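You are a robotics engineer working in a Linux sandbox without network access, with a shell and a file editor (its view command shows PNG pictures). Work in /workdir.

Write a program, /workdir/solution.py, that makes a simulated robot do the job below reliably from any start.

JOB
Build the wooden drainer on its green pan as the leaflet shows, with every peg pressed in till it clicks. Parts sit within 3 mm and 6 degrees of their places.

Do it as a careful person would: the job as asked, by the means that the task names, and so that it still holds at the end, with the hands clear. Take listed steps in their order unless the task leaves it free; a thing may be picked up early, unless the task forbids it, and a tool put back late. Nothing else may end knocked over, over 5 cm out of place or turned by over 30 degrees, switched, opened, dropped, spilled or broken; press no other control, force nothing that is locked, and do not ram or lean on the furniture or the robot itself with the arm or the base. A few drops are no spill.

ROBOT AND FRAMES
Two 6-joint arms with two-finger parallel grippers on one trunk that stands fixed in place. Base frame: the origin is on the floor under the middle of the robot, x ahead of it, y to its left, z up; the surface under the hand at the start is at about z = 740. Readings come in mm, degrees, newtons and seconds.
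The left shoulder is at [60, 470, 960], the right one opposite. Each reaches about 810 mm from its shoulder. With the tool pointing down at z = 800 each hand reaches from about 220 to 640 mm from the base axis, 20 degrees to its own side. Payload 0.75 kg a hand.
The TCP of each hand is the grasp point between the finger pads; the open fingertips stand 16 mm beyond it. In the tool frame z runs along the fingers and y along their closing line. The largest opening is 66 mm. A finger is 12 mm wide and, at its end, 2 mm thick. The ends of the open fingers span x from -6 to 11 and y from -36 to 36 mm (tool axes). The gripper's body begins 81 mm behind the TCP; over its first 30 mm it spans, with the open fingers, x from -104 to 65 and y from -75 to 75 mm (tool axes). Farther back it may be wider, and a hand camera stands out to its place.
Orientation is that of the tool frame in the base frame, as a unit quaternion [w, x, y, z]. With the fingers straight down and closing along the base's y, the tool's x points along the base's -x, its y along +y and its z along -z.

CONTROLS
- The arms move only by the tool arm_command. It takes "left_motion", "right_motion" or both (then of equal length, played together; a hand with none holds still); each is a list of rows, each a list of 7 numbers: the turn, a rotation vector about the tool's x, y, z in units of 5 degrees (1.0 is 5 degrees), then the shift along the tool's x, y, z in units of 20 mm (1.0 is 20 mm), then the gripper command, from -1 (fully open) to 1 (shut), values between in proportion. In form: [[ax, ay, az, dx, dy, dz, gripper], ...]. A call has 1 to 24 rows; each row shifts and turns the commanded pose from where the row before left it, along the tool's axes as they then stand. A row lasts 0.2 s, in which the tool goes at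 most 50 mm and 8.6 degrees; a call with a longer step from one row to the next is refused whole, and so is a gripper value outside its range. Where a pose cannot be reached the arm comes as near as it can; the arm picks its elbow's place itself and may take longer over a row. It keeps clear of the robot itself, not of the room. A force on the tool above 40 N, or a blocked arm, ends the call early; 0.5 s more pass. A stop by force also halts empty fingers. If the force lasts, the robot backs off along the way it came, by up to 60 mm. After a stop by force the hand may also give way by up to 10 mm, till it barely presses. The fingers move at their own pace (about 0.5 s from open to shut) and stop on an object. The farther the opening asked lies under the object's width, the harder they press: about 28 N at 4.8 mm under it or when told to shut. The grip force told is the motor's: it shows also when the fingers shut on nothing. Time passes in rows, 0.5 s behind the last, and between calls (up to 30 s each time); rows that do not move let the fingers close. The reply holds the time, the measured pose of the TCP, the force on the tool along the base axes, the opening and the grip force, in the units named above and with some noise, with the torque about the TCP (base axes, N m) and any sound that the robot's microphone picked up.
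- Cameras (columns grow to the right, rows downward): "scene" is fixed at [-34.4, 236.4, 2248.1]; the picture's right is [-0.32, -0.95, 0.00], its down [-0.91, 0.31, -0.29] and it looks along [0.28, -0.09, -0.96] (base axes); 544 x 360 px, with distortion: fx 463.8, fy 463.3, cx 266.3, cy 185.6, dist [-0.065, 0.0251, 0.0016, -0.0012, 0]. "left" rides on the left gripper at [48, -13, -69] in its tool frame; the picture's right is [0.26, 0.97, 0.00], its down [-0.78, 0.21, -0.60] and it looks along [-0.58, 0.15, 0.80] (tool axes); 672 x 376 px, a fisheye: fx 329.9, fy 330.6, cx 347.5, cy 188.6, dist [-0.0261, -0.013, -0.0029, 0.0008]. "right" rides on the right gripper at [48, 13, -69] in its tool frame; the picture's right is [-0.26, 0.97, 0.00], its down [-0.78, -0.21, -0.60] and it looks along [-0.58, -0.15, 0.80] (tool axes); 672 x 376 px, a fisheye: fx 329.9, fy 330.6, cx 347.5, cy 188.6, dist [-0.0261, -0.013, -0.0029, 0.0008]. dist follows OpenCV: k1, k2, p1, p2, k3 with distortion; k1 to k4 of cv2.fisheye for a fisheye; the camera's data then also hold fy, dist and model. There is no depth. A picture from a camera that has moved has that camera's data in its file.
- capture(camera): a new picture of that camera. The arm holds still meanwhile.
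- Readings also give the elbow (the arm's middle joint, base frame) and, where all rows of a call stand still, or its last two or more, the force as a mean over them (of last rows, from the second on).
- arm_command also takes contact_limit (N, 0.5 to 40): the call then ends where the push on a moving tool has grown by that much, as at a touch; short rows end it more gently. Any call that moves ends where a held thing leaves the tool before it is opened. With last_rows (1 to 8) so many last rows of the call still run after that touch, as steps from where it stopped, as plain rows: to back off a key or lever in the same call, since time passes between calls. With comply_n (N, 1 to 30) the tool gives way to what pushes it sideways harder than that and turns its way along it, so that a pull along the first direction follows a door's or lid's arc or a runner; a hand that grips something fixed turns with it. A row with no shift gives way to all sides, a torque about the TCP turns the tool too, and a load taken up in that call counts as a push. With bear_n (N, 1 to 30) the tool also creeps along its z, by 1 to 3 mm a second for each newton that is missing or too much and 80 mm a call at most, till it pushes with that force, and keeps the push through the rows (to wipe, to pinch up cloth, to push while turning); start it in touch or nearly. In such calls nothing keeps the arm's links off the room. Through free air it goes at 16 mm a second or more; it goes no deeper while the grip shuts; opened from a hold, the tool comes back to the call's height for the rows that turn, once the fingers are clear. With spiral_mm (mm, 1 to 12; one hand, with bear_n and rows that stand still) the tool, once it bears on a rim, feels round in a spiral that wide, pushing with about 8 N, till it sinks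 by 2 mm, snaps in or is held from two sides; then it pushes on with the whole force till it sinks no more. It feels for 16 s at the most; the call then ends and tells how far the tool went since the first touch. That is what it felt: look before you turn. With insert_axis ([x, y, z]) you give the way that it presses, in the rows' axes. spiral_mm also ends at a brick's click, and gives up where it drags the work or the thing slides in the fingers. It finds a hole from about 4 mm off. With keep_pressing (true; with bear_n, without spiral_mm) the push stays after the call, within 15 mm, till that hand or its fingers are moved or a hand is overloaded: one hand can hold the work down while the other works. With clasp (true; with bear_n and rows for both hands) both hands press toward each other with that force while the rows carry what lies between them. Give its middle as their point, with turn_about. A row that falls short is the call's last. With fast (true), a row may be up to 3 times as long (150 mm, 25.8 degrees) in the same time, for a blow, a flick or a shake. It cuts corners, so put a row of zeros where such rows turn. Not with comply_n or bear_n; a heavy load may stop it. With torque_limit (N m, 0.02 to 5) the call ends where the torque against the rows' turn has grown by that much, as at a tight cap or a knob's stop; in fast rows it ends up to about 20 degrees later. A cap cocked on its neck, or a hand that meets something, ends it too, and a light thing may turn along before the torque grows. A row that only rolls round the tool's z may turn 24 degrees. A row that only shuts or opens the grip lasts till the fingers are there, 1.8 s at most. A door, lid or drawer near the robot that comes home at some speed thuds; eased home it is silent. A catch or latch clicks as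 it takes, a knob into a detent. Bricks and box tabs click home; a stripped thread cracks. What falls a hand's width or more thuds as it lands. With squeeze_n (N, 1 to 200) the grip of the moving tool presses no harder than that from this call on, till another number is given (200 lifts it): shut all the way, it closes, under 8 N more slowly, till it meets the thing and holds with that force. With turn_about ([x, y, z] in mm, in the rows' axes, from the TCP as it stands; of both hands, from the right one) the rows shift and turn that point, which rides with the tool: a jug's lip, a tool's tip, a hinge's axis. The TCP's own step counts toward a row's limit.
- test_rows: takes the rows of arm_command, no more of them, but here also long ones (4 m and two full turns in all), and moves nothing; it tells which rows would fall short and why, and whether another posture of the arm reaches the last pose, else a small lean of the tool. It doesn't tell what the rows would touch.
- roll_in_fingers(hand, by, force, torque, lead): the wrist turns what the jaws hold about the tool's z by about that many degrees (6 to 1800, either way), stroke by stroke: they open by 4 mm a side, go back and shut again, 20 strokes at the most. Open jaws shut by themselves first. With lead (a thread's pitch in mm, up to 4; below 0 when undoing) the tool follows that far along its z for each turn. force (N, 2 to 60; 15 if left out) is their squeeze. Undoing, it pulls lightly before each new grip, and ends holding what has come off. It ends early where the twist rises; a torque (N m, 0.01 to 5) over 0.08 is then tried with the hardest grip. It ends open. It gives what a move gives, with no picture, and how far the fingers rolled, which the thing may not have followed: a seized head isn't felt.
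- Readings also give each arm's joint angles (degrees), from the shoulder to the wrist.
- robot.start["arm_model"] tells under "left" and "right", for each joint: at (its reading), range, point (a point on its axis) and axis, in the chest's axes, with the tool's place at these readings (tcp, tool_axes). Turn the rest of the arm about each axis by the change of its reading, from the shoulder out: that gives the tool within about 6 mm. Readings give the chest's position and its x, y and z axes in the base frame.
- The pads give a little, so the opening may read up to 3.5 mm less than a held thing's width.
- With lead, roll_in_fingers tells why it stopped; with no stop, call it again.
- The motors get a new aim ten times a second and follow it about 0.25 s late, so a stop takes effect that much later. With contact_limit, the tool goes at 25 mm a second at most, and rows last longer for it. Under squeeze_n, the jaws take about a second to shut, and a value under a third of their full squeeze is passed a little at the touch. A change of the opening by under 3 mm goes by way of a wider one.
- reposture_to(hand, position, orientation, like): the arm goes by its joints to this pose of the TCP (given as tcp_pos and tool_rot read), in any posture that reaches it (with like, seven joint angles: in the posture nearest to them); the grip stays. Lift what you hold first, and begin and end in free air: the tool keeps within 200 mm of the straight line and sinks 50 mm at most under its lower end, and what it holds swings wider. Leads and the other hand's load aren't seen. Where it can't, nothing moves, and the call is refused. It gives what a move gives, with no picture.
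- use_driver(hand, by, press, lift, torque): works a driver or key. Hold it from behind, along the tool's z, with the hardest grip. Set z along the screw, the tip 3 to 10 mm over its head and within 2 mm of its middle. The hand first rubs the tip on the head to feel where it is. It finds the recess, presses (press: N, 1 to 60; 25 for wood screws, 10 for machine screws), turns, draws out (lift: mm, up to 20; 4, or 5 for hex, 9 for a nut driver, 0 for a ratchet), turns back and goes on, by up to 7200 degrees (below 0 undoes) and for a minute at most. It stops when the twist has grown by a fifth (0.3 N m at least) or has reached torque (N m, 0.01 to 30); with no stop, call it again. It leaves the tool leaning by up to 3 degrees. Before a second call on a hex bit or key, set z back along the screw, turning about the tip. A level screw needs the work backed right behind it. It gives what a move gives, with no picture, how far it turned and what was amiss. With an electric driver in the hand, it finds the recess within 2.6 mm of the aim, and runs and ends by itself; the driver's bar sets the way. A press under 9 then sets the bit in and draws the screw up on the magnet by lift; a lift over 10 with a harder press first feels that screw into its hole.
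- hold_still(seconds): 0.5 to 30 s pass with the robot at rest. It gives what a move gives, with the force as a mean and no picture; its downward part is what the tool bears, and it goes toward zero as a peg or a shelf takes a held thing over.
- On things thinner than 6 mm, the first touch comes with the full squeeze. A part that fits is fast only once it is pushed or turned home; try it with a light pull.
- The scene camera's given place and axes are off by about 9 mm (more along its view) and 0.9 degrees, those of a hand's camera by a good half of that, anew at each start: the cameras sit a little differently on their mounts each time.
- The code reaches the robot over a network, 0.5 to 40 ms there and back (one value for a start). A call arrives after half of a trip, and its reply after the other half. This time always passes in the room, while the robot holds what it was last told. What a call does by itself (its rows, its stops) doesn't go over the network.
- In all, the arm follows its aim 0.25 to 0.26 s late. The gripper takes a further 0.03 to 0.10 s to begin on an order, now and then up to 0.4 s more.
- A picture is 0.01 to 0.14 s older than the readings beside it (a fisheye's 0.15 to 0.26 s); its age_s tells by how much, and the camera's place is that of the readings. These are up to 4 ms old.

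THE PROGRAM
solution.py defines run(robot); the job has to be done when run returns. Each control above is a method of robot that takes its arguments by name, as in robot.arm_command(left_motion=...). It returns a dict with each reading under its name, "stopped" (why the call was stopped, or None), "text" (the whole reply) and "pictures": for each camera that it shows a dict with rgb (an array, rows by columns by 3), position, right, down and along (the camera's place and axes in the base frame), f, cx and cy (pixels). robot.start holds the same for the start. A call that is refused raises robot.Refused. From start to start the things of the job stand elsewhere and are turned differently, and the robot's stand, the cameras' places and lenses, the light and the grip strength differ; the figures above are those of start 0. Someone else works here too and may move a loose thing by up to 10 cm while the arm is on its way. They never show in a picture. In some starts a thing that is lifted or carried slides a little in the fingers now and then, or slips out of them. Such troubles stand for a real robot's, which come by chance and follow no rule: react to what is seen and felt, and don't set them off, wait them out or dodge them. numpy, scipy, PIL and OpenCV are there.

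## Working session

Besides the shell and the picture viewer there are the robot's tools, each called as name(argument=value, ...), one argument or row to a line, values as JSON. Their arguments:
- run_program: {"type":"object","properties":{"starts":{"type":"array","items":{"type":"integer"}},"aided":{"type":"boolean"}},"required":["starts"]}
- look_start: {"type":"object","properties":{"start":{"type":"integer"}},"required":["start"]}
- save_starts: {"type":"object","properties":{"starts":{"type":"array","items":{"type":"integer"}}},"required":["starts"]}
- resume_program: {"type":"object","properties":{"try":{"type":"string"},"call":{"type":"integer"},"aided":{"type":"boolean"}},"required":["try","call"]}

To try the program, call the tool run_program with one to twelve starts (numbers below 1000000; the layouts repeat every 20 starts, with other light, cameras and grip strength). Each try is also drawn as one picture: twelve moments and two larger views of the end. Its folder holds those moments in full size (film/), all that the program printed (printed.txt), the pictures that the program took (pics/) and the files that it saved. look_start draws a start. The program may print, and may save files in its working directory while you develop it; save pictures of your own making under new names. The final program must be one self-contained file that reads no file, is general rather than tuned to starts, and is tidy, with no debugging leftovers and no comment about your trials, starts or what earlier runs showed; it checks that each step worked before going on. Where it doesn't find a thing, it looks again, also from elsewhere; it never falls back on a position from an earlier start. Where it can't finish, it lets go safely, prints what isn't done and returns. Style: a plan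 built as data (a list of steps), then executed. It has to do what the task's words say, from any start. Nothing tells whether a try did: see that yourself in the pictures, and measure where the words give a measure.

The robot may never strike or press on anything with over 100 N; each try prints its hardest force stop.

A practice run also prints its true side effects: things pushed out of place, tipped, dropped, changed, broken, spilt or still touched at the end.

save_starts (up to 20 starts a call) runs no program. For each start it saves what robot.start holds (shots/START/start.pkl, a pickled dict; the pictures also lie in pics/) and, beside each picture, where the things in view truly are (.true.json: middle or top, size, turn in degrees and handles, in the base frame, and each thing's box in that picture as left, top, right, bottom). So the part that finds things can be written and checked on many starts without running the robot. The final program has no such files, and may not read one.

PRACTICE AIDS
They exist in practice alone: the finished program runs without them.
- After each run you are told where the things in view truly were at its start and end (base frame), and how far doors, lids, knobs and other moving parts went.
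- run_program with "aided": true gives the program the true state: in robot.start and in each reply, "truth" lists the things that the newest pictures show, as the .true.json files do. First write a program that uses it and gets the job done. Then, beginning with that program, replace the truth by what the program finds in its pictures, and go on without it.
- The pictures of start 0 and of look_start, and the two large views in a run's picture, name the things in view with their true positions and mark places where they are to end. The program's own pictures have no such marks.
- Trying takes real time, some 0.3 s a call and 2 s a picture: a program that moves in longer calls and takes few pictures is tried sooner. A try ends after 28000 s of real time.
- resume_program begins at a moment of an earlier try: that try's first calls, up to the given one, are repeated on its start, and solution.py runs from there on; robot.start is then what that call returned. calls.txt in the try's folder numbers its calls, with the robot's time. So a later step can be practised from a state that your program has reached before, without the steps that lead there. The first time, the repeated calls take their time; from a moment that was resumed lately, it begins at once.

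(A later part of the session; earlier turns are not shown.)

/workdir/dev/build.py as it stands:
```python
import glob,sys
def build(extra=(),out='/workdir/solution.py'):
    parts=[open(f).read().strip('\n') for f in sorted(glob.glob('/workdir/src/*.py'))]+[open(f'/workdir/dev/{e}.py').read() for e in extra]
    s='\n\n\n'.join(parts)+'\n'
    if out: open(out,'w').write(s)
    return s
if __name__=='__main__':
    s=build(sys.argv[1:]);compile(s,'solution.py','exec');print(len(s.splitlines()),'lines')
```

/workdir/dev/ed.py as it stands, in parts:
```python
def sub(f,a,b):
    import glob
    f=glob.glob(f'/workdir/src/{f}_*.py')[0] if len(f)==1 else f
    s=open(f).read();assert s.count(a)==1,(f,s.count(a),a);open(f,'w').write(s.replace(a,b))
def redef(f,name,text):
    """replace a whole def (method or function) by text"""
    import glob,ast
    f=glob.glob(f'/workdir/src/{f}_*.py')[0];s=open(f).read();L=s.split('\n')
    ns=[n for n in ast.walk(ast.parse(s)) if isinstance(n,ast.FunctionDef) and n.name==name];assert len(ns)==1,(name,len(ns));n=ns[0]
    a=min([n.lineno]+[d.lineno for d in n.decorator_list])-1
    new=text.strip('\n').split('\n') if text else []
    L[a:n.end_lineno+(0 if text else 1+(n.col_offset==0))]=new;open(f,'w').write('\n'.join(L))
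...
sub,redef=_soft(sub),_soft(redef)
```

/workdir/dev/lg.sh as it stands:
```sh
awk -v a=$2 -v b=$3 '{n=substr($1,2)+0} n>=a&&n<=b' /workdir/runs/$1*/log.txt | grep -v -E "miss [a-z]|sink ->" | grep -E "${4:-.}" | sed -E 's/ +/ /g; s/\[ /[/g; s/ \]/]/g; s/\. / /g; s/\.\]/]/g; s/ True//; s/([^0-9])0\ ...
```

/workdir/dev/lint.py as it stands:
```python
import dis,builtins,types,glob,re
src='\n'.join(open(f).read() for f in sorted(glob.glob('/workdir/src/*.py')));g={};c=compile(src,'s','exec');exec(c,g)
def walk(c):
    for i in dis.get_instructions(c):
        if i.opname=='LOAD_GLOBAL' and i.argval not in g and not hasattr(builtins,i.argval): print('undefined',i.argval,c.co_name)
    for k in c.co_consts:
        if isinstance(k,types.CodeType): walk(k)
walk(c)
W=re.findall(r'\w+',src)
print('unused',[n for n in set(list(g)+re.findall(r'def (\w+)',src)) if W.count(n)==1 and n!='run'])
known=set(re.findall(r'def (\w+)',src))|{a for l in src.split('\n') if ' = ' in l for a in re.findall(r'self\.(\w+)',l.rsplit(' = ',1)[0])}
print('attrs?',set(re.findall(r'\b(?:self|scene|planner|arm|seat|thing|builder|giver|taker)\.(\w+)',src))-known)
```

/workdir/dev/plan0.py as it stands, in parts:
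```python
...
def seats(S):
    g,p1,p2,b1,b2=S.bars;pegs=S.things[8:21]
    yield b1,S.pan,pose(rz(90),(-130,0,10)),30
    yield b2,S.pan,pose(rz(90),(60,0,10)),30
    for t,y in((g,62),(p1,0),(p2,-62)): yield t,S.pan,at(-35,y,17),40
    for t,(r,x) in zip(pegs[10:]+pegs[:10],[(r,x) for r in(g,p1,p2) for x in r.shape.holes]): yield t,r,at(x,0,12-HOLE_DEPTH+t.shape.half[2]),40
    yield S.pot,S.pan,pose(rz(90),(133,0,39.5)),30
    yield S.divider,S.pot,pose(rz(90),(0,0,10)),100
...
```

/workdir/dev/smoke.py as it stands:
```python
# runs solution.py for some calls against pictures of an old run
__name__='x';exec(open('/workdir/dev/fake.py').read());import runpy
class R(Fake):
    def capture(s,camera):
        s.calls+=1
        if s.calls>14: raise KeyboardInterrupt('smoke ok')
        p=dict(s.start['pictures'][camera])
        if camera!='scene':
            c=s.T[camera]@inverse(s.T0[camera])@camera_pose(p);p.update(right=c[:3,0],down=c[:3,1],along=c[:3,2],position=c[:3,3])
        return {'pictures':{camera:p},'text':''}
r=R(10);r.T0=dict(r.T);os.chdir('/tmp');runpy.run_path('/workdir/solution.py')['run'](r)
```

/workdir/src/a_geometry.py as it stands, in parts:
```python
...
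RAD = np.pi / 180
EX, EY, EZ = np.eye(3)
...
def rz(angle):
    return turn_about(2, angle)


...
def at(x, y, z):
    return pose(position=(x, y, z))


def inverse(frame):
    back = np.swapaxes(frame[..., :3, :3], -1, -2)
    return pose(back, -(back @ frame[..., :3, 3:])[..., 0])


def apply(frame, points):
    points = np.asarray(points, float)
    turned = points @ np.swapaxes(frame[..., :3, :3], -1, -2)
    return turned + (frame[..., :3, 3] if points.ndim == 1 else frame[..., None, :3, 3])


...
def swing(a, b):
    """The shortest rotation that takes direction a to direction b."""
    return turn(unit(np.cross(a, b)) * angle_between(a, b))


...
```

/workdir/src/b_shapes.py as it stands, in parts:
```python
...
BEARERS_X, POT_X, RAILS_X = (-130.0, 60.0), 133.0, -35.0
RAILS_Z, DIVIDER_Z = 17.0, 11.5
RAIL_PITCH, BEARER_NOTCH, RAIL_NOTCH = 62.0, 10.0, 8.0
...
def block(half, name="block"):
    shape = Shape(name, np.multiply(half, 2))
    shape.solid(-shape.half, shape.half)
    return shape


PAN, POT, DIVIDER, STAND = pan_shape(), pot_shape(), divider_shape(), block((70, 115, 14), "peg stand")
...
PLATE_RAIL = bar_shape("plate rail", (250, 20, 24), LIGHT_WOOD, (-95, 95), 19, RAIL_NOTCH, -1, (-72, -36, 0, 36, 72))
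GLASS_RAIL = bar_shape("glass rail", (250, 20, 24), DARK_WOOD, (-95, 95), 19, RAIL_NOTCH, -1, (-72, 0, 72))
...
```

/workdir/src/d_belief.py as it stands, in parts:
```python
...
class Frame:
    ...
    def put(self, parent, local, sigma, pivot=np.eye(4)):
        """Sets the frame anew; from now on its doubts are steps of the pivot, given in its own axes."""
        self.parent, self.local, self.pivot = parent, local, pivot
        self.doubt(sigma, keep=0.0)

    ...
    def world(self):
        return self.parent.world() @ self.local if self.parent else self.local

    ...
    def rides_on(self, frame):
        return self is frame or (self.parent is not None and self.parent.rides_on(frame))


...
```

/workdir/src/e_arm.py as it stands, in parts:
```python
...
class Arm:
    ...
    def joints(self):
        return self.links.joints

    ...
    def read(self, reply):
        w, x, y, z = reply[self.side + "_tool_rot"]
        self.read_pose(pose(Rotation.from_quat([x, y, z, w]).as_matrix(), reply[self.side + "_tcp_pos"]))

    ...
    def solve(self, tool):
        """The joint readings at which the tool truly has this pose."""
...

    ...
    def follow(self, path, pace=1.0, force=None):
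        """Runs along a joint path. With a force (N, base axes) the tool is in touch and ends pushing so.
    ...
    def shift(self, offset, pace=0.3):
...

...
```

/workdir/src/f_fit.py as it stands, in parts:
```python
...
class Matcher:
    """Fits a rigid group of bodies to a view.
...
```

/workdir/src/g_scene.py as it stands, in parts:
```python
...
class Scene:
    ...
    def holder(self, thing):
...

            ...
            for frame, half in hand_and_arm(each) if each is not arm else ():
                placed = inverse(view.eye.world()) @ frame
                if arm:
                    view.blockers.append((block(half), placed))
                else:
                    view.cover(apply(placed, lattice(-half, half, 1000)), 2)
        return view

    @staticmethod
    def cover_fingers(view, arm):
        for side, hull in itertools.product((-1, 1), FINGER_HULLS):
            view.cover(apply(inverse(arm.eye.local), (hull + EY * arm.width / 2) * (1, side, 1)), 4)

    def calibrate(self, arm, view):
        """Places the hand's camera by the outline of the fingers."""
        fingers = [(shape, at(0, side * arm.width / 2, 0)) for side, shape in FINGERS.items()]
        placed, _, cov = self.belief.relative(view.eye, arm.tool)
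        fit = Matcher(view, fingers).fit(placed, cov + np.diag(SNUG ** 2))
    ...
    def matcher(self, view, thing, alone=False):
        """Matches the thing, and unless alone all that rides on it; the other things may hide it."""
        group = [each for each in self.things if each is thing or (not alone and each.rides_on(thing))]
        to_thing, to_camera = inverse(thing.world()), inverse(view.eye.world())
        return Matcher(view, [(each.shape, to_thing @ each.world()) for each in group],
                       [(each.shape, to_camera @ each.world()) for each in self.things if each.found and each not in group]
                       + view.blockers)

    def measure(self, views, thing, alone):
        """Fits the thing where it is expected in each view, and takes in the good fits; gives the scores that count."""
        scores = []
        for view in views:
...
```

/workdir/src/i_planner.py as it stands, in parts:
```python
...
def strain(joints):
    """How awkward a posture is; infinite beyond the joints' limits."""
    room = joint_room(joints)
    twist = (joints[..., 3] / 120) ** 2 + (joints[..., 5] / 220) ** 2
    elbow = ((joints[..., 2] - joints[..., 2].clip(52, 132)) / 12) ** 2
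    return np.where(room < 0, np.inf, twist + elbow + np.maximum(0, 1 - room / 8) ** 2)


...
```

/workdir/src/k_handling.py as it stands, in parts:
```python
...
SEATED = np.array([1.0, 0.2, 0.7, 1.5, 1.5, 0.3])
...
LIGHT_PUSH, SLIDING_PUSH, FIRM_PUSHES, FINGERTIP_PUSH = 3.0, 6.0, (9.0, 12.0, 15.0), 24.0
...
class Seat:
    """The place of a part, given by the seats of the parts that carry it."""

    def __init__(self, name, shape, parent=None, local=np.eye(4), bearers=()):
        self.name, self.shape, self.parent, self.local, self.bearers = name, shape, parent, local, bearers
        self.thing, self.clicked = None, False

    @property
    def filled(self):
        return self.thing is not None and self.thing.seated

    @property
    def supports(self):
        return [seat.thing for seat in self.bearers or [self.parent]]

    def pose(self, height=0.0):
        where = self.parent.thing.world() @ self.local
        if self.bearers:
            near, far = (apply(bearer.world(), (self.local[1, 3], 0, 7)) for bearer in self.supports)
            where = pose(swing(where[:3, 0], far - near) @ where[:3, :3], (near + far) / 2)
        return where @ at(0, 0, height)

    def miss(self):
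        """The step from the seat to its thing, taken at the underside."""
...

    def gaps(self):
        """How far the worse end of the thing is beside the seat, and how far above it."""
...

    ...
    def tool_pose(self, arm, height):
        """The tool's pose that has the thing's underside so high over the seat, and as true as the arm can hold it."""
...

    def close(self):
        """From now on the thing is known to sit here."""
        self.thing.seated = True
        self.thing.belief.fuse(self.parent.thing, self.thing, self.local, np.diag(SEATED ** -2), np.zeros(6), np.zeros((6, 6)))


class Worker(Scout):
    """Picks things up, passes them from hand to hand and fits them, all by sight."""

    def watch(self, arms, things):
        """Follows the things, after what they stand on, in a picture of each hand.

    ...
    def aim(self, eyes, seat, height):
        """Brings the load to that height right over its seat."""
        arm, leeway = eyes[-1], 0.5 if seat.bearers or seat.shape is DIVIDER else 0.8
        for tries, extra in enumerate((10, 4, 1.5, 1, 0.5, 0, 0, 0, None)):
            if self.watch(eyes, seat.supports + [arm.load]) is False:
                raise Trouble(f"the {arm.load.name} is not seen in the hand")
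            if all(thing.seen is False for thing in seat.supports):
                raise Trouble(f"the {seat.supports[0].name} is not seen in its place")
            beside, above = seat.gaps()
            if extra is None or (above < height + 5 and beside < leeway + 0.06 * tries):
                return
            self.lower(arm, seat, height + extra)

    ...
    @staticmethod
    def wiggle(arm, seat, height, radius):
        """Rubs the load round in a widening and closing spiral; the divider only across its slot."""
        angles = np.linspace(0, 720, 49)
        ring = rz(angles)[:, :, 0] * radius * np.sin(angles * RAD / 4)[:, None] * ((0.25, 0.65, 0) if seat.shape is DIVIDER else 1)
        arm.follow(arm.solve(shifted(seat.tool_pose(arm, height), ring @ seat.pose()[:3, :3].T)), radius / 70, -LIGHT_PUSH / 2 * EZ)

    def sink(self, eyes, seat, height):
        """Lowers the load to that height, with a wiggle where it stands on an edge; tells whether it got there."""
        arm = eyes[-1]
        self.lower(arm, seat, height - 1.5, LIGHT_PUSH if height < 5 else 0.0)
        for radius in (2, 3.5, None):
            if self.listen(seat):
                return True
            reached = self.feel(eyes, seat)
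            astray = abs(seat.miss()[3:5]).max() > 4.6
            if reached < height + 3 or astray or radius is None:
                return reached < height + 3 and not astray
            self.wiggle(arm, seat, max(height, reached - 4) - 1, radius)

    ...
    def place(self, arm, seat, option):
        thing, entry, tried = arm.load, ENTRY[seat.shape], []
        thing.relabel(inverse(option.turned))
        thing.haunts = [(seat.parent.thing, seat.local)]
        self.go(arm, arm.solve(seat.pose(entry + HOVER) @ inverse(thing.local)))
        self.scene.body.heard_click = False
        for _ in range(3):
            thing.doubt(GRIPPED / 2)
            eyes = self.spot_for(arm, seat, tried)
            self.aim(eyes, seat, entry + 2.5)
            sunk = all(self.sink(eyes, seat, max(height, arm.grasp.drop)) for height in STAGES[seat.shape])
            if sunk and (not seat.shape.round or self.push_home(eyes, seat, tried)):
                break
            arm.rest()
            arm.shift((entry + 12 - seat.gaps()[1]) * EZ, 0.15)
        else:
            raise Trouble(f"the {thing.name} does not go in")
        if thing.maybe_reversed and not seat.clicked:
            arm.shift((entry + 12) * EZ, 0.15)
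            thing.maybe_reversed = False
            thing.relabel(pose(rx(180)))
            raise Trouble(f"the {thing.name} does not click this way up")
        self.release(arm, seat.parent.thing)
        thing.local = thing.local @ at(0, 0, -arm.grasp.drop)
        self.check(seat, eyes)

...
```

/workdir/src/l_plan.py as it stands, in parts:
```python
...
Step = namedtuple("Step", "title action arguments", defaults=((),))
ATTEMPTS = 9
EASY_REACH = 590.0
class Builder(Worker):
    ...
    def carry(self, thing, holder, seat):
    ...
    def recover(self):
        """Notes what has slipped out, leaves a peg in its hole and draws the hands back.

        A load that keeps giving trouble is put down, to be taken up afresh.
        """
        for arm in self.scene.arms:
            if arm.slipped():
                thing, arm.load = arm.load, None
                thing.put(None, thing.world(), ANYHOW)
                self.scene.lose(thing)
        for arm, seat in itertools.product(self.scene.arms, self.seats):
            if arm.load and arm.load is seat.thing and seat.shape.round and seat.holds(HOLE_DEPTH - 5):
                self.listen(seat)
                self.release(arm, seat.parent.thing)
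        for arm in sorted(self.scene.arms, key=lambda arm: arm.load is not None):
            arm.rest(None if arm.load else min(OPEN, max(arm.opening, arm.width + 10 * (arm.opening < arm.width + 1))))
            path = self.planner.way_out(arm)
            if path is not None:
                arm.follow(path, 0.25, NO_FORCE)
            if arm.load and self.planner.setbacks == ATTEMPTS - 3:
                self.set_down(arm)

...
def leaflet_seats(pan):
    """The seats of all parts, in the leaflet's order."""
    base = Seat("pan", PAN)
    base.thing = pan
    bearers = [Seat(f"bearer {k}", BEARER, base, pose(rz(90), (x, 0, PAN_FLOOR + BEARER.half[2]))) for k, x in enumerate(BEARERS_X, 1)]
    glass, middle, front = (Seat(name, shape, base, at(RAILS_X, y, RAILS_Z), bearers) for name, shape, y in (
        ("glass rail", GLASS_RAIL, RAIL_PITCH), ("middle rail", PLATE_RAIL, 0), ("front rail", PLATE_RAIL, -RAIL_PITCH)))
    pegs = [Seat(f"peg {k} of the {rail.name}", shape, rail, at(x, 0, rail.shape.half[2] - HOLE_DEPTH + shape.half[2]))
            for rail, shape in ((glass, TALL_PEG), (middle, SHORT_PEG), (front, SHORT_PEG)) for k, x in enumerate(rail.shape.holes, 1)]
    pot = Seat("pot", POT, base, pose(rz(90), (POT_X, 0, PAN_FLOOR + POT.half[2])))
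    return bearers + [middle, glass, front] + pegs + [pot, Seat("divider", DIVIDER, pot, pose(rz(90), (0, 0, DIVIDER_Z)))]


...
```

```bash
cd /workdir && cat dev/ed.py && grep -n "def block" -A6 src/b_shapes.py && cat > /tmp/e.py <<'E'
exec(open('/workdir/dev/ed.py').read())
sub('g','''        """Matches the thing, and unless alone all that rides on it; the other things may hide it."""
        group = [each for each in self.things if each is thing or (not alone and each.rides_on(thing))]
        to_thing, to_camera = inverse(thing.world()), inverse(view.eye.world())
        return Matcher(view, [(each.shape, to_thing @ each.world()) for each in group],
                       [(each.shape, to_camera @ each.world()) for each in self.things if each.found and each not in group]
                       + view.blockers)
''','''        """Matches the thing, and unless alone all that rides on it; the other things may hide it.

        A held one hides a little more, lest its outline be taken for the edge of its seat.
        """
        group = [each for each in self.things if each is thing or (not alone and each.rides_on(thing))]
        to_thing, to_camera = inverse(thing.world()), inverse(view.eye.world())
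        others = [(block(each.shape.half + 1.2) if self.holder(each) and not each.shape.round else each.shape, to_camera @ each.world())
                  for each in self.things if each.found and each not in group]
        return Matcher(view, [(each.shape, to_thing @ each.world()) for each in group], others + view.blockers)
''')
sub('k','''    """The place of a part, given by the seats of the parts that carry it."""

    def __init__(self, name, shape, parent=None, local=np.eye(4), bearers=()):
        self.name, self.shape, self.parent, self.local, self.bearers = name, shape, parent, local, bearers
''','''    """The place of a part on its parent's. A rail's guides are the bearers, and then a rail that already ties them."""

    def __init__(self, name, shape, parent=None, local=np.eye(4), guides=()):
        self.name, self.shape, self.parent, self.local, self.guides = name, shape, parent, local, guides
''')
sub('k','self.bearers or [self.parent]]','self.guides or [self.parent]]')
sub('k','''        if self.bearers:
            near, far = (apply(bearer.world(), (self.local[1, 3], 0, 7)) for bearer in self.supports)
            where = pose(swing(where[:3, 0], far - near) @ where[:3, :3], (near + far) / 2)
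''','''        if self.guides:
            notches = np.array([apply(bearer.world(), (self.local[1, 3], 0, 7)) for bearer in self.supports[:2]])
            for tie in self.supports[2:]:
                astray = apply(inverse(tie.world()), notches)[:, 1] - self.local[1, 3]
                notches -= np.outer(astray - astray.clip(-1, 1) / 2, tie.world()[:3, 1])
            where = pose(swing(where[:3, 0], notches[1] - notches[0]) @ where[:3, :3], notches.mean(0))
''')
sub('k','''np.zeros(6), np.zeros((6, 6)))
''','''np.zeros(6), np.zeros((6, 6)))

    def forget_supports(self):
        """Drops what was measured of the supports, but for that they sit in their own seats."""
        for seat in self.guides or [self.parent]:
            if seat.parent:
                seat.thing.put(seat.parent.thing, seat.local, SEATED)
''')
sub('k','0.5 if seat.bearers or','0.5 if seat.guides or')
redef('k','wiggle','''    def wiggle(arm, seat, height, radius):
        """Rubs the load round in a widening and closing spiral.

        The divider goes mostly across its slot, and a rail swings about an end that has sunk in.
        """
        angles = np.linspace(0, 720, 49)
        ring = rz(angles)[:, :, 0] * radius * np.sin(angles * RAD / 4)[:, None] * ((0.25, 0.65, 0) if seat.shape is DIVIDER else 1)
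        sunk_end = np.clip(seat.miss()[1] / 1.5, -1, 1) * bool(seat.guides)
        moves = pose(rz(-sunk_end * ring[:, 1] / np.ptp(BEARERS_X) / RAD), ring * (1, 1 - abs(sunk_end) / 2, 0))
        tools = seat.pose() @ moves @ inverse(seat.pose()) @ seat.tool_pose(arm, height)
        arm.follow(arm.solve(tools), radius / 70, -LIGHT_PUSH / 2 * EZ)
''')
sub('k','for radius in (2, 3.5, None):','for radius in (2, 3.5, 2.5, None) if seat.guides else (2, 3.5, None):')
sub('k','''            arm.shift((entry + 12 - seat.gaps()[1]) * EZ, 0.15)
''','''            arm.shift((entry + 12 - seat.gaps()[1]) * EZ, 0.15)
            seat.forget_supports()
''')
sub('l','''    glass, middle, front = (Seat(name, shape, base, at(RAILS_X, y, RAILS_Z), bearers) for name, shape, y in (
        ("glass rail", GLASS_RAIL, RAIL_PITCH), ("middle rail", PLATE_RAIL, 0), ("front rail", PLATE_RAIL, -RAIL_PITCH)))
''','''    middle = Seat("middle rail", PLATE_RAIL, base, at(RAILS_X, 0, RAILS_Z), bearers)
    glass = Seat("glass rail", GLASS_RAIL, base, at(RAILS_X, RAIL_PITCH, RAILS_Z), bearers + [middle])
    front = Seat("front rail", PLATE_RAIL, base, at(RAILS_X, -RAIL_PITCH, RAILS_Z), bearers + [middle])
''')
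sub('l','ATTEMPTS = 9','ATTEMPTS = 12')
sub('l','self.planner.setbacks == ATTEMPTS - 3','self.planner.setbacks == ATTEMPTS // 2')
sub('i','''    elbow = ((joints[..., 2] - joints[..., 2].clip(52, 132)) / 12) ** 2
''','''    elbow = ((joints[..., 2] - joints[..., 2].clip(52, 132)) / 12) ** 2 + (np.maximum(0, 44 - joints[..., 2]) / 6) ** 2
''')
E
python /tmp/e.py; grep -n "bearers" src/k_handling.py; grep -n "def wiggle" -B2 -A3 src/k_handling.py; cat src/j_looking.py; sed -n 132,177p src/f_fit.py
```

```text
def sub(f,a,b):
    import glob
    f=glob.glob(f'/workdir/src/{f}_*.py')[0] if len(f)==1 else f
    s=open(f).read();assert s.count(a)==1,(f,s.count(a),a);open(f,'w').write(s.replace(a,b))
def redef(f,name,text):
    """replace a whole def (method or function) by text"""
    import glob,ast
    f=glob.glob(f'/workdir/src/{f}_*.py')[0];s=open(f).read();L=s.split('\n')
    ns=[n for n in ast.walk(ast.parse(s)) if isinstance(n,ast.FunctionDef) and n.name==name];assert len(ns)==1,(name,len(ns));n=ns[0]
    a=min([n.lineno]+[d.lineno for d in n.decorator_list])-1
    new=text.strip('\n').split('\n') if text else []
    L[a:n.end_lineno+(0 if text else 1+(n.col_offset==0))]=new;open(f,'w').write('\n'.join(L))
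def _soft(f):
    def g(*a):
        try: f(*a)
        except AssertionError as e:
            import pickle;pickle.dump(a,open('/tmp/failed_edit.pkl','wb'));print('EDIT FAILED',str(e)[:200])
    return g
sub,redef=_soft(sub),_soft(redef)
203:def block(half, name="block"):
204-    shape = Shape(name, np.multiply(half, 2))
205-    shape.solid(-shape.half, shape.half)
206-    return shape
207-
208-
209-PAN, POT, DIVIDER, STAND = pan_shape(), pot_shape(), divider_shape(), block((70, 115, 14), "peg stand")
16:    """The place of a part on its parent's. A rail's guides are the bearers, and then a rail that already ties them."""
197-        return seat.gaps()[1]
198-
199:    def wiggle(arm, seat, height, radius):
200-        """Rubs the load round in a widening and closing spiral.
201-
202-        The divider goes mostly across its slot, and a rail swings about an end that has sunk in.
# ---------------------------------------------------------------- moving and looking

PARKED = pose(DOWN, (150, 0, 80))


class Scout:
    """Moves the arms through free air and finds the things with their cameras."""

    def __init__(self, scene, planner):
        self.scene, self.planner = scene, planner

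    def travel(self, arm, joints):
        path = self.planner.route(arm, joints)
        if path is None:
            raise Trouble(f"the {arm.side} arm finds no free way")
        arm.follow(path)

    def park(self, arm):
        """Takes the arm out of the way, after the other one if that bars it."""
        joints = joints_for(PARKED)
        if abs(arm.joints - joints).max() > 5:
            if self.planner.route(arm, joints) is None:
                self.travel(self.scene.other(arm), joints)
            self.travel(arm, joints)

    def go(self, arm, joints, opening=None):
        """Moves the arm there, after the other one has made way unless it holds something."""
        if not self.scene.other(arm).load:
            self.park(self.scene.other(arm))
        if opening is not None:
            arm.opening = opening
        self.travel(arm, joints.clip(JOINT_LOW, JOINT_HIGH))

    def face(self, point, distance, arms=None, tried=None, slant=0):
        """Turns the hand that has it easiest to the point, along another ray than the tried ones; gives its arm."""
        tried = [] if tried is None else tried
        points = point + np.vstack([rz(np.arange(0, 360, 30))[:, :, 0] * distance * share for share in (0.09, 0.24, 0.4)])
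        offers = [(*self.planner.vantage(arm, points, distance, slant, tried), arm) for arm in arms or self.scene.arms]
        _, joints, ray, arm = min(offers, key=lambda offer: offer[0])
        if joints is None:
            return None
        tried.append(ray)
        self.go(arm, joints, None if arm.load else OPEN)
        return arm

    def look_at(self, point, distance=290, arms=None, tried=None):
        arm = self.face(point, distance, arms, tried)
        return arm and self.scene.capture(arm)

    def hints(self, things):
        """Places worth a look: where the things were, where the overhead camera has them, then all the table."""
        def known():
            return [thing.world()[:3, 3] for thing in things if thing.world()[:3, 3].any()]

        yield from known()
        for arm in self.scene.arms:
            self.park(arm)
        view, (low, high) = self.scene.capture(), self.scene.table
        for _ in range(2):
            for kind, fit in list(self.scene.sightings(view, [thing for thing in things if not thing.found], low, high))[:len(things) + 1]:
                if any(thing.shape.half[0] == kind.shape.half[0] and not thing.found for thing in things):
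                    yield (view.eye.world() @ fit.placed)[:3, 3]
        middle = np.mean(known() or [self.scene.stand.local[:3, 3]], 0)
        spots = itertools.product(np.arange(low[0] + 100, high[0], 200), np.arange(low[1] + 100, high[1], 200), [TABLE])
        yield from sorted(map(np.array, spots), key=lambda spot: norm(spot - middle))

    def find(self, things):
        things = [thing for thing in things if not thing.found]
        if not things:
            return
        for spot in self.hints(things):
            tried = []
            for _ in range(2):
                missing = [thing for thing in things if not thing.found]
                view = self.look_at(np.r_[spot[:2], TABLE + 30], tried=tried)
                if view:
                    self.scene.detect(view, missing, *np.clip([spot[:2] - 130, spot[:2] + 130], *self.scene.table))
                if any(thing.found for thing in missing):
                    break
            if all(thing.found for thing in things):
                return
        raise Trouble("not found: " + ", ".join(thing.name for thing in things if not thing.found))

    def study(self, arm, thing, views):
        """Sees the thing from several sides, which also shows where the arm truly is."""
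        tried = []
        for _ in range(views + 3):
            view = self.look_at(thing.world()[:3, 3] + 30 * EZ, 270, [arm], tried)
            views -= bool(view and self.scene.track([view], thing))
            if not views:
                return
        self.scene.lose(thing)
        raise Trouble(f"the {arm.side} hand does not see the {thing.name}")

    def locate(self, thing, arms):
        """Finds the stand or the pan, and has each of the hands take its bearings from it."""
        self.find([thing])
        for arm in arms:
            self.study(arm, thing, 2 + (arm is self.scene.left))

def template(bodies, rest, count=80):
    """Points and headings of the top edges of a resting group, with the rarer headings favoured."""
    rows = []
    for shape, local in bodies:
        where = rest @ local
        edges = shape.edges(apply(inverse(where), where[:3, 3] + 1e4 * EZ))
        points, tangents = apply(where, edges[:, :3]), unit(edges[:, 3:6] @ where[:3, :3].T)
        top = points[:, 2].max(initial=0)
        keep = (points[:, 2] > top - 4) & (abs(tangents[:, 2]) < 0.5)
        rows.append(np.c_[points[:, :2], np.full(len(points), round(top)), heading(tangents), edges[:, 6]][keep])
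    rows = np.vstack(rows)
    sector = np.round(rows[:, 3] / 90).astype(int) % 2
    odds = np.cumsum(rows[:, 4] / np.sqrt(np.bincount(sector, rows[:, 4])[sector]))
    rows = rows[np.searchsorted(odds, (np.arange(count) + 0.5) / count * odds[-1])]
    return rows[:, :3], rows[:, 3]


def proposals(view, bodies, rest, yaws, low, high, count=40):
    """Poses, between the corners low and high, at which the top edges of the resting group show best."""
    cell, headings = 3.0, 12
    camera, edge_map = view.eye.world(), view.edge_map(3 if view.fisheye else 1)
    points, directions = template(bodies, rest)
    rim = int(norm(points[:, :2]).max() / cell) + 2
    nx, ny = ((np.asarray(high) - low) / cell).astype(int) + 1
    x, y = np.meshgrid(low[0] + cell * np.arange(-rim, nx + rim), low[1] + cell * np.arange(-rim, ny + rim), indexing="ij")
    layers = {}
    for z in set(points[:, 2]):
        ground = apply(inverse(camera), np.stack([x, y, np.full_like(x, z)], -1))
        uv = view.project(ground)
        by_x, by_y = ((view.project(ground + camera[axis, :3]) - uv).astype(np.float32) for axis in (0, 1))
        pixels = view.pixels(uv)
        for k, a in enumerate(np.arange(headings) * np.pi / headings):
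            across = (direction_bins(by_x * float(np.cos(a)) + by_y * float(np.sin(a))) + BINS // 2) % BINS
            layers[z, k] = edge_map[(across,) + pixels]
    scores = np.zeros((len(yaws), nx, ny), np.float32)
    for total, yaw in zip(scores, yaws):
        cells = np.round(points @ rz(yaw)[:2].T / cell).astype(int) + rim
        for (i, j), z, k in zip(cells, points[:, 2], np.round((directions + yaw) * headings / 180) % headings):
            total += layers[z, k][i:i + nx, j:j + ny]
    best, found = scores.max(0), []
    for _ in range(count):
        i, j = np.unravel_index(best.argmax(), best.shape)
        found.append(pose(rz(yaws[scores[:, i, j].argmax()]), (low[0] + cell * i, low[1] + cell * j, 0)) @ rest)
        best[max(i - 5, 0):i + 6, max(j - 5, 0):j + 6] = -np.inf
    return found
```

```bash
cd /workdir && python - <<'E'
exec(open('/workdir/dev/ed.py').read())
sub('k','    def wiggle(arm','    @staticmethod\n    def wiggle(arm')
E
sh dev/lg.sh 018_start66 163 169 'say|TROUBLE|mov|pick'; sh dev/lg.sh 023_start80 182 188 'say|TROUBLE|mov|pick'; sh dev/lg.sh 023_start87 96 102 'say|TROUBLE|mov|pick'; grep -h "say stopped" runs/023_start8[07]/log.txt | cut -c1-330; sed -n '/^def peg_outline/,/^def pan_shape/p' src/b_shapes.py | head -40; sed -n 205,221p src/b_shapes.py; sed -n 1,19p src/h_grasps.py; cat dev/x_drop.py
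```

```text
[163] mov l [489 397 772] err [-.3 .3 -.1] .3deg
[166] mov l [488 397 806] err [-.9 -.2 -1.3] .7deg
[168] say stopped in row 13 (left hand): the held thing left the tool; the commanded pose is now the measured one
[168] TROUBLE the plate rail has slipped out of the left hand
[183] mov l [408 509 772] err [-2.3 0 -1.3] .7deg
[185] mov l [410 510 806] err [.4 .1 -.5] .3deg
[187] say stopped in row 14 (left hand): the held thing left the tool; the commanded pose is now the measured one
[187] TROUBLE the glass rail has slipped out of the left hand
[96] mov l [519 280 772] err [-0 -.4 -.4] .1deg
[99] mov l [519 279 806] err [-.7 -.2 -1.1] .1deg
[101] say stopped in row 14 (left hand): the held thing left the tool; the commanded pose is now the measured one
[101] TROUBLE the bearer has slipped out of the left hand
[187]   say stopped in row 14 (left hand): the held thing left the tool; the commanded pose is now the measured one
[101]   say stopped in row 14 (left hand): the held thing left the tool; the commanded pose is now the measured one
def peg_outline(half_length, eye):
    """The edges of a peg, rounded at its top and chamfered at its foot, as samples."""
    a = np.arange(24) * np.pi / 12
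    outward, along = np.c_[np.cos(a), np.sin(a), 0 * a], np.c_[-np.sin(a), np.cos(a), 0 * a]
    centres = outward * (PEG_RADIUS - PEG_ROUND) + (half_length - PEG_ROUND) * EZ
    normals = unit(np.cross(along, centres - eye))
    normals *= np.sign((normals * outward).sum(1))[:, None]
    rings = [(centres + PEG_ROUND * normals, 2 * (normals[:, 2] > 0))]
    for face, inset in ((outward, PEG_CHAMFER * EZ), (-EZ, -PEG_CHAMFER * outward)):
        points = outward * PEG_RADIUS - half_length * EZ + inset
        facing = sum(((eye - points) * normal).sum(1) > 0 for normal in (face, outward - EZ))
        rings.append((points, np.choose(facing, (0, 2, 1))))
    return np.vstack([flanks((0, 0), PEG_RADIUS, half_length - PEG_ROUND, eye)]
                     + [np.c_[points, 1.4 * along, weights, 0 * a][weights > 0] for points, weights in rings])


# ---------------------------------------------------------------- the kit
# Each part has its origin in its middle, x along its length and z up as built.

TABLE, MAT = 740.0, 8.0
PAN_FLOOR = -2.5
BEARERS_X, POT_X, RAILS_X = (-130.0, 60.0), 133.0, -35.0
RAILS_Z, DIVIDER_Z = 17.0, 11.5
RAIL_PITCH, BEARER_NOTCH, RAIL_NOTCH = 62.0, 10.0, 8.0
HOLE_DEPTH = 14.0
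POT_WALL = 2.5

# Tints are ranges of log(red / blue) and of log(red * blue / green ** 2).
LIGHT_WOOD, DARK_WOOD = ((0.36, -0.2), (0.9, -0.04)), ((0.42, -0.02), (1.0, 0.15))
GREEN, CREAM = ((-0.4, -0.6), (0.2, -0.17)), ((-0.05, -0.12), (0.38, 0.05))


def pan_shape():
    shape.solid(-shape.half, shape.half)
    return shape


PAN, POT, DIVIDER, STAND = pan_shape(), pot_shape(), divider_shape(), block((70, 115, 14), "peg stand")
BEARER = bar_shape("bearer", (176, 18, 26), LIGHT_WOOD, (-RAIL_PITCH, 0, RAIL_PITCH), 21, BEARER_NOTCH, 1)
PLATE_RAIL = bar_shape("plate rail", (250, 20, 24), LIGHT_WOOD, (-95, 95), 19, RAIL_NOTCH, -1, (-72, -36, 0, 36, 72))
GLASS_RAIL = bar_shape("glass rail", (250, 20, 24), DARK_WOOD, (-95, 95), 19, RAIL_NOTCH, -1, (-72, 0, 72))
SHORT_PEG, TALL_PEG = peg_shape("short peg", 76, LIGHT_WOOD), peg_shape("tall peg", 125, DARK_WOOD)

# How far above its place a part first meets what holds it.
ENTRY = {BEARER: 6.0, PLATE_RAIL: BEARER_NOTCH + RAIL_NOTCH, GLASS_RAIL: BEARER_NOTCH + RAIL_NOTCH,
         SHORT_PEG: HOLE_DEPTH, TALL_PEG: HOLE_DEPTH, POT: 6.0, DIVIDER: 2 * POT.half[2] - POT_WALL}

ON_STAND = ([(SHORT_PEG, at(x, 46 * k, SHORT_PEG.half[2])) for x in (-48, 0) for k in range(2, -3, -1)]
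            + [(TALL_PEG, at(48, 46 * k, TALL_PEG.half[2])) for k in range(2, -1, -1)]
            + [(DIVIDER, pose(rz(-90), (157, 62, DIVIDER.half[2])))])
# ---------------------------------------------------------------- grasps
# A hold is the thing's pose in the tool's frame. With drop, the fingers cannot
# follow the thing all the way home and let it slide the last millimetres.

Grasp = namedtuple("Grasp", "hold width cost drop")
PRESSED, PRESS_GAP = (SHORT_PEG, TALL_PEG, DIVIDER), 3.0


def symmetries(shape):
    return pose(rz(np.arange(0, 360, 15 if shape.round else 180)))


def pinches(point, inward, closing, width, tilts, cost=0.0, drop=0.0):
    """Grasps at a point of the thing, with the tool leaning about its closing line by each of the tilts."""
    upright = np.column_stack([np.cross(closing, inward), closing, inward])
    return [Grasp(inverse(pose(upright @ ry(tilt), point) @ at(*-PINCH)), width, cost, drop) for tilt in tilts]


def grasps(shape):
# dev only (run aided): opens the fingers once during the carry of chosen parts, to practise the recovery
DROP=eval(open('/workdir/dev/drop.txt').read());DROPPED=set();RNG=None
def _travel(old,W,arm,joints):
    t=arm.load
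    if t is not None and t not in DROPPED and DBG.dropping and RNG.random()<DBG.odds:
        path=W.planner.route(arm,joints)
        if path is not None:
            DROPPED.add(t);arm.follow(path[:max(3,int(len(path)*RNG.uniform(.2,1)))]);log('DROP',t.name,t.world()[:3,3].round())
            arm.grip(min(OPEN,arm.gripped+8));arm.grip(SHUT)
    return old(W,arm,joints)
_wrap(Scout,'travel',_travel)
def _odds(p):
    def f(old,*a): DBG.odds=p;return old(*a)
    return f
_wrap(Worker,'place',_odds(1));_wrap(Worker,'hand_over',_odds(.3))
TRUTH={}
def _cap2(old,s,arm=None): v=old(s,arm);TRUTH[DBG.n]=DBG.last.get('truth');return v
_wrap(Scene,'capture',_cap2)
class Skip(Exception): pass
def _find(old,W,things):
    try: return old(W,things)
    except Trouble as e:
        if 'not found' in str(e) and things[0] in DROPPED: raise Skip()
        raise
_wrap(Scout,'find',_find)
def _hints(old,W,things): return itertools.islice(old(W,things),7 if things[0] in DROPPED else None)
_wrap(Scout,'hints',_hints)
def experiment(robot):
    global RNG
    RNG=np.random.default_rng(int(robot.start['pictures']['scene']['rgb'].sum()));B=Builder(robot);bad=[]
    for step in make_plan(B):
        DBG.dropping=any(d in step.title for d in DROP)
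        try: ok=B.carry_out(step)
        except Skip: ok=False
        log('RESULT',step.title,ok);pickle.dump(TRUTH,open('truth.pkl','wb'))
        if not ok:
            bad.append(step.title[8:13]+step.title[20:22])
            if not B.carry_out(Step('clear',B.clear_hands)) or 'peg' not in step.title: break
    builtins.print('dropped',len(DROPPED),'failed',len(bad));B.clear_hands()
```

```bash
cd /workdir && export OMP_NUM_THREADS=1 OPENBLAS_NUM_THREADS=1
python dev/build.py debug; python dev/lint.py; python dev/smoke.py 2>&1 | tail -3; (timeout 550 python dev/fake.py 4 > /tmp/f4.txt 2>&1 &  timeout 550 python dev/fake.py 17 > /tmp/f17.txt 2>&1; wait); tail -n 4 /tmp/f4.txt /tmp/f17.txt | cut -c1-200
```

```text
2341 lines
unused []
attrs? {'arm'}
KeyboardInterrupt: smoke ok

calls 17 sim 36s real 5s cpu 5s
==> /tmp/f4.txt <==
4 cpu31 t901 c668 room1 l16 slide-80 lr8 l24 l24 l8 rlrl25 r35 r25 rlrl10 r30 r20 r15 r10 r25 r20 r15 r5 r0 r16 r24 slide75 

==> /tmp/f17.txt <==
17 cpu35 t1163 c876 room2 slide-105 l0 lr16 l0 l8 l0 rlrl5 rlrl15 r35 rlrl0 rlrl0 rlrl0 r30 r25 rlrl0 rlrl0 r30 r20 r15 r16 r24 slide100 
```

```bash
cd /workdir && for s in 70 79 80 81 83 84 85 87 97; do echo -n "$s:$(grep -c '\] hand_over' runs/023_start$s/log.txt) "; done; echo; echo "handovers in 021+023: $(cat runs/02[13]_*/log.txt | grep -c '\] hand_over')"; cat runs/02[13]_*/log.txt | grep TROUBLE | cut -d' ' -f3- | cut -c1-50 | sort | uniq -c | sort -rn
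```

```text
70:6 79:15 80:20 81:4 83:18 84:12 85:27 87:8 97:22 
handovers in 021+023: 312
     10 the plate rail does not go in
      3 the left arm was out of reach
      2 the short peg is not where it was
      2 the pot is not where it was
      2 the left arm was stopped in row 4 (left hand): the
      1 the tall peg is not where it was
      1 the tall peg is not gripped
      1 the right arm does not reach that far
      1 the pot is not gripped
      1 the left arm was stopped in row 7 (left hand): the
      1 the left arm was stopped in row 5 (left hand): the
      1 the left arm does not reach that far
      1 the glass rail is not where it was
      1 the glass rail has slipped out of the left hand
      1 the divider does not go in
      1 the bearer is not where it was
      1 the bearer is not seen in its place
      1 the bearer has slipped out of the left hand
      1 not seen in place: divider
      1 no way is found to take the short peg to its place
```

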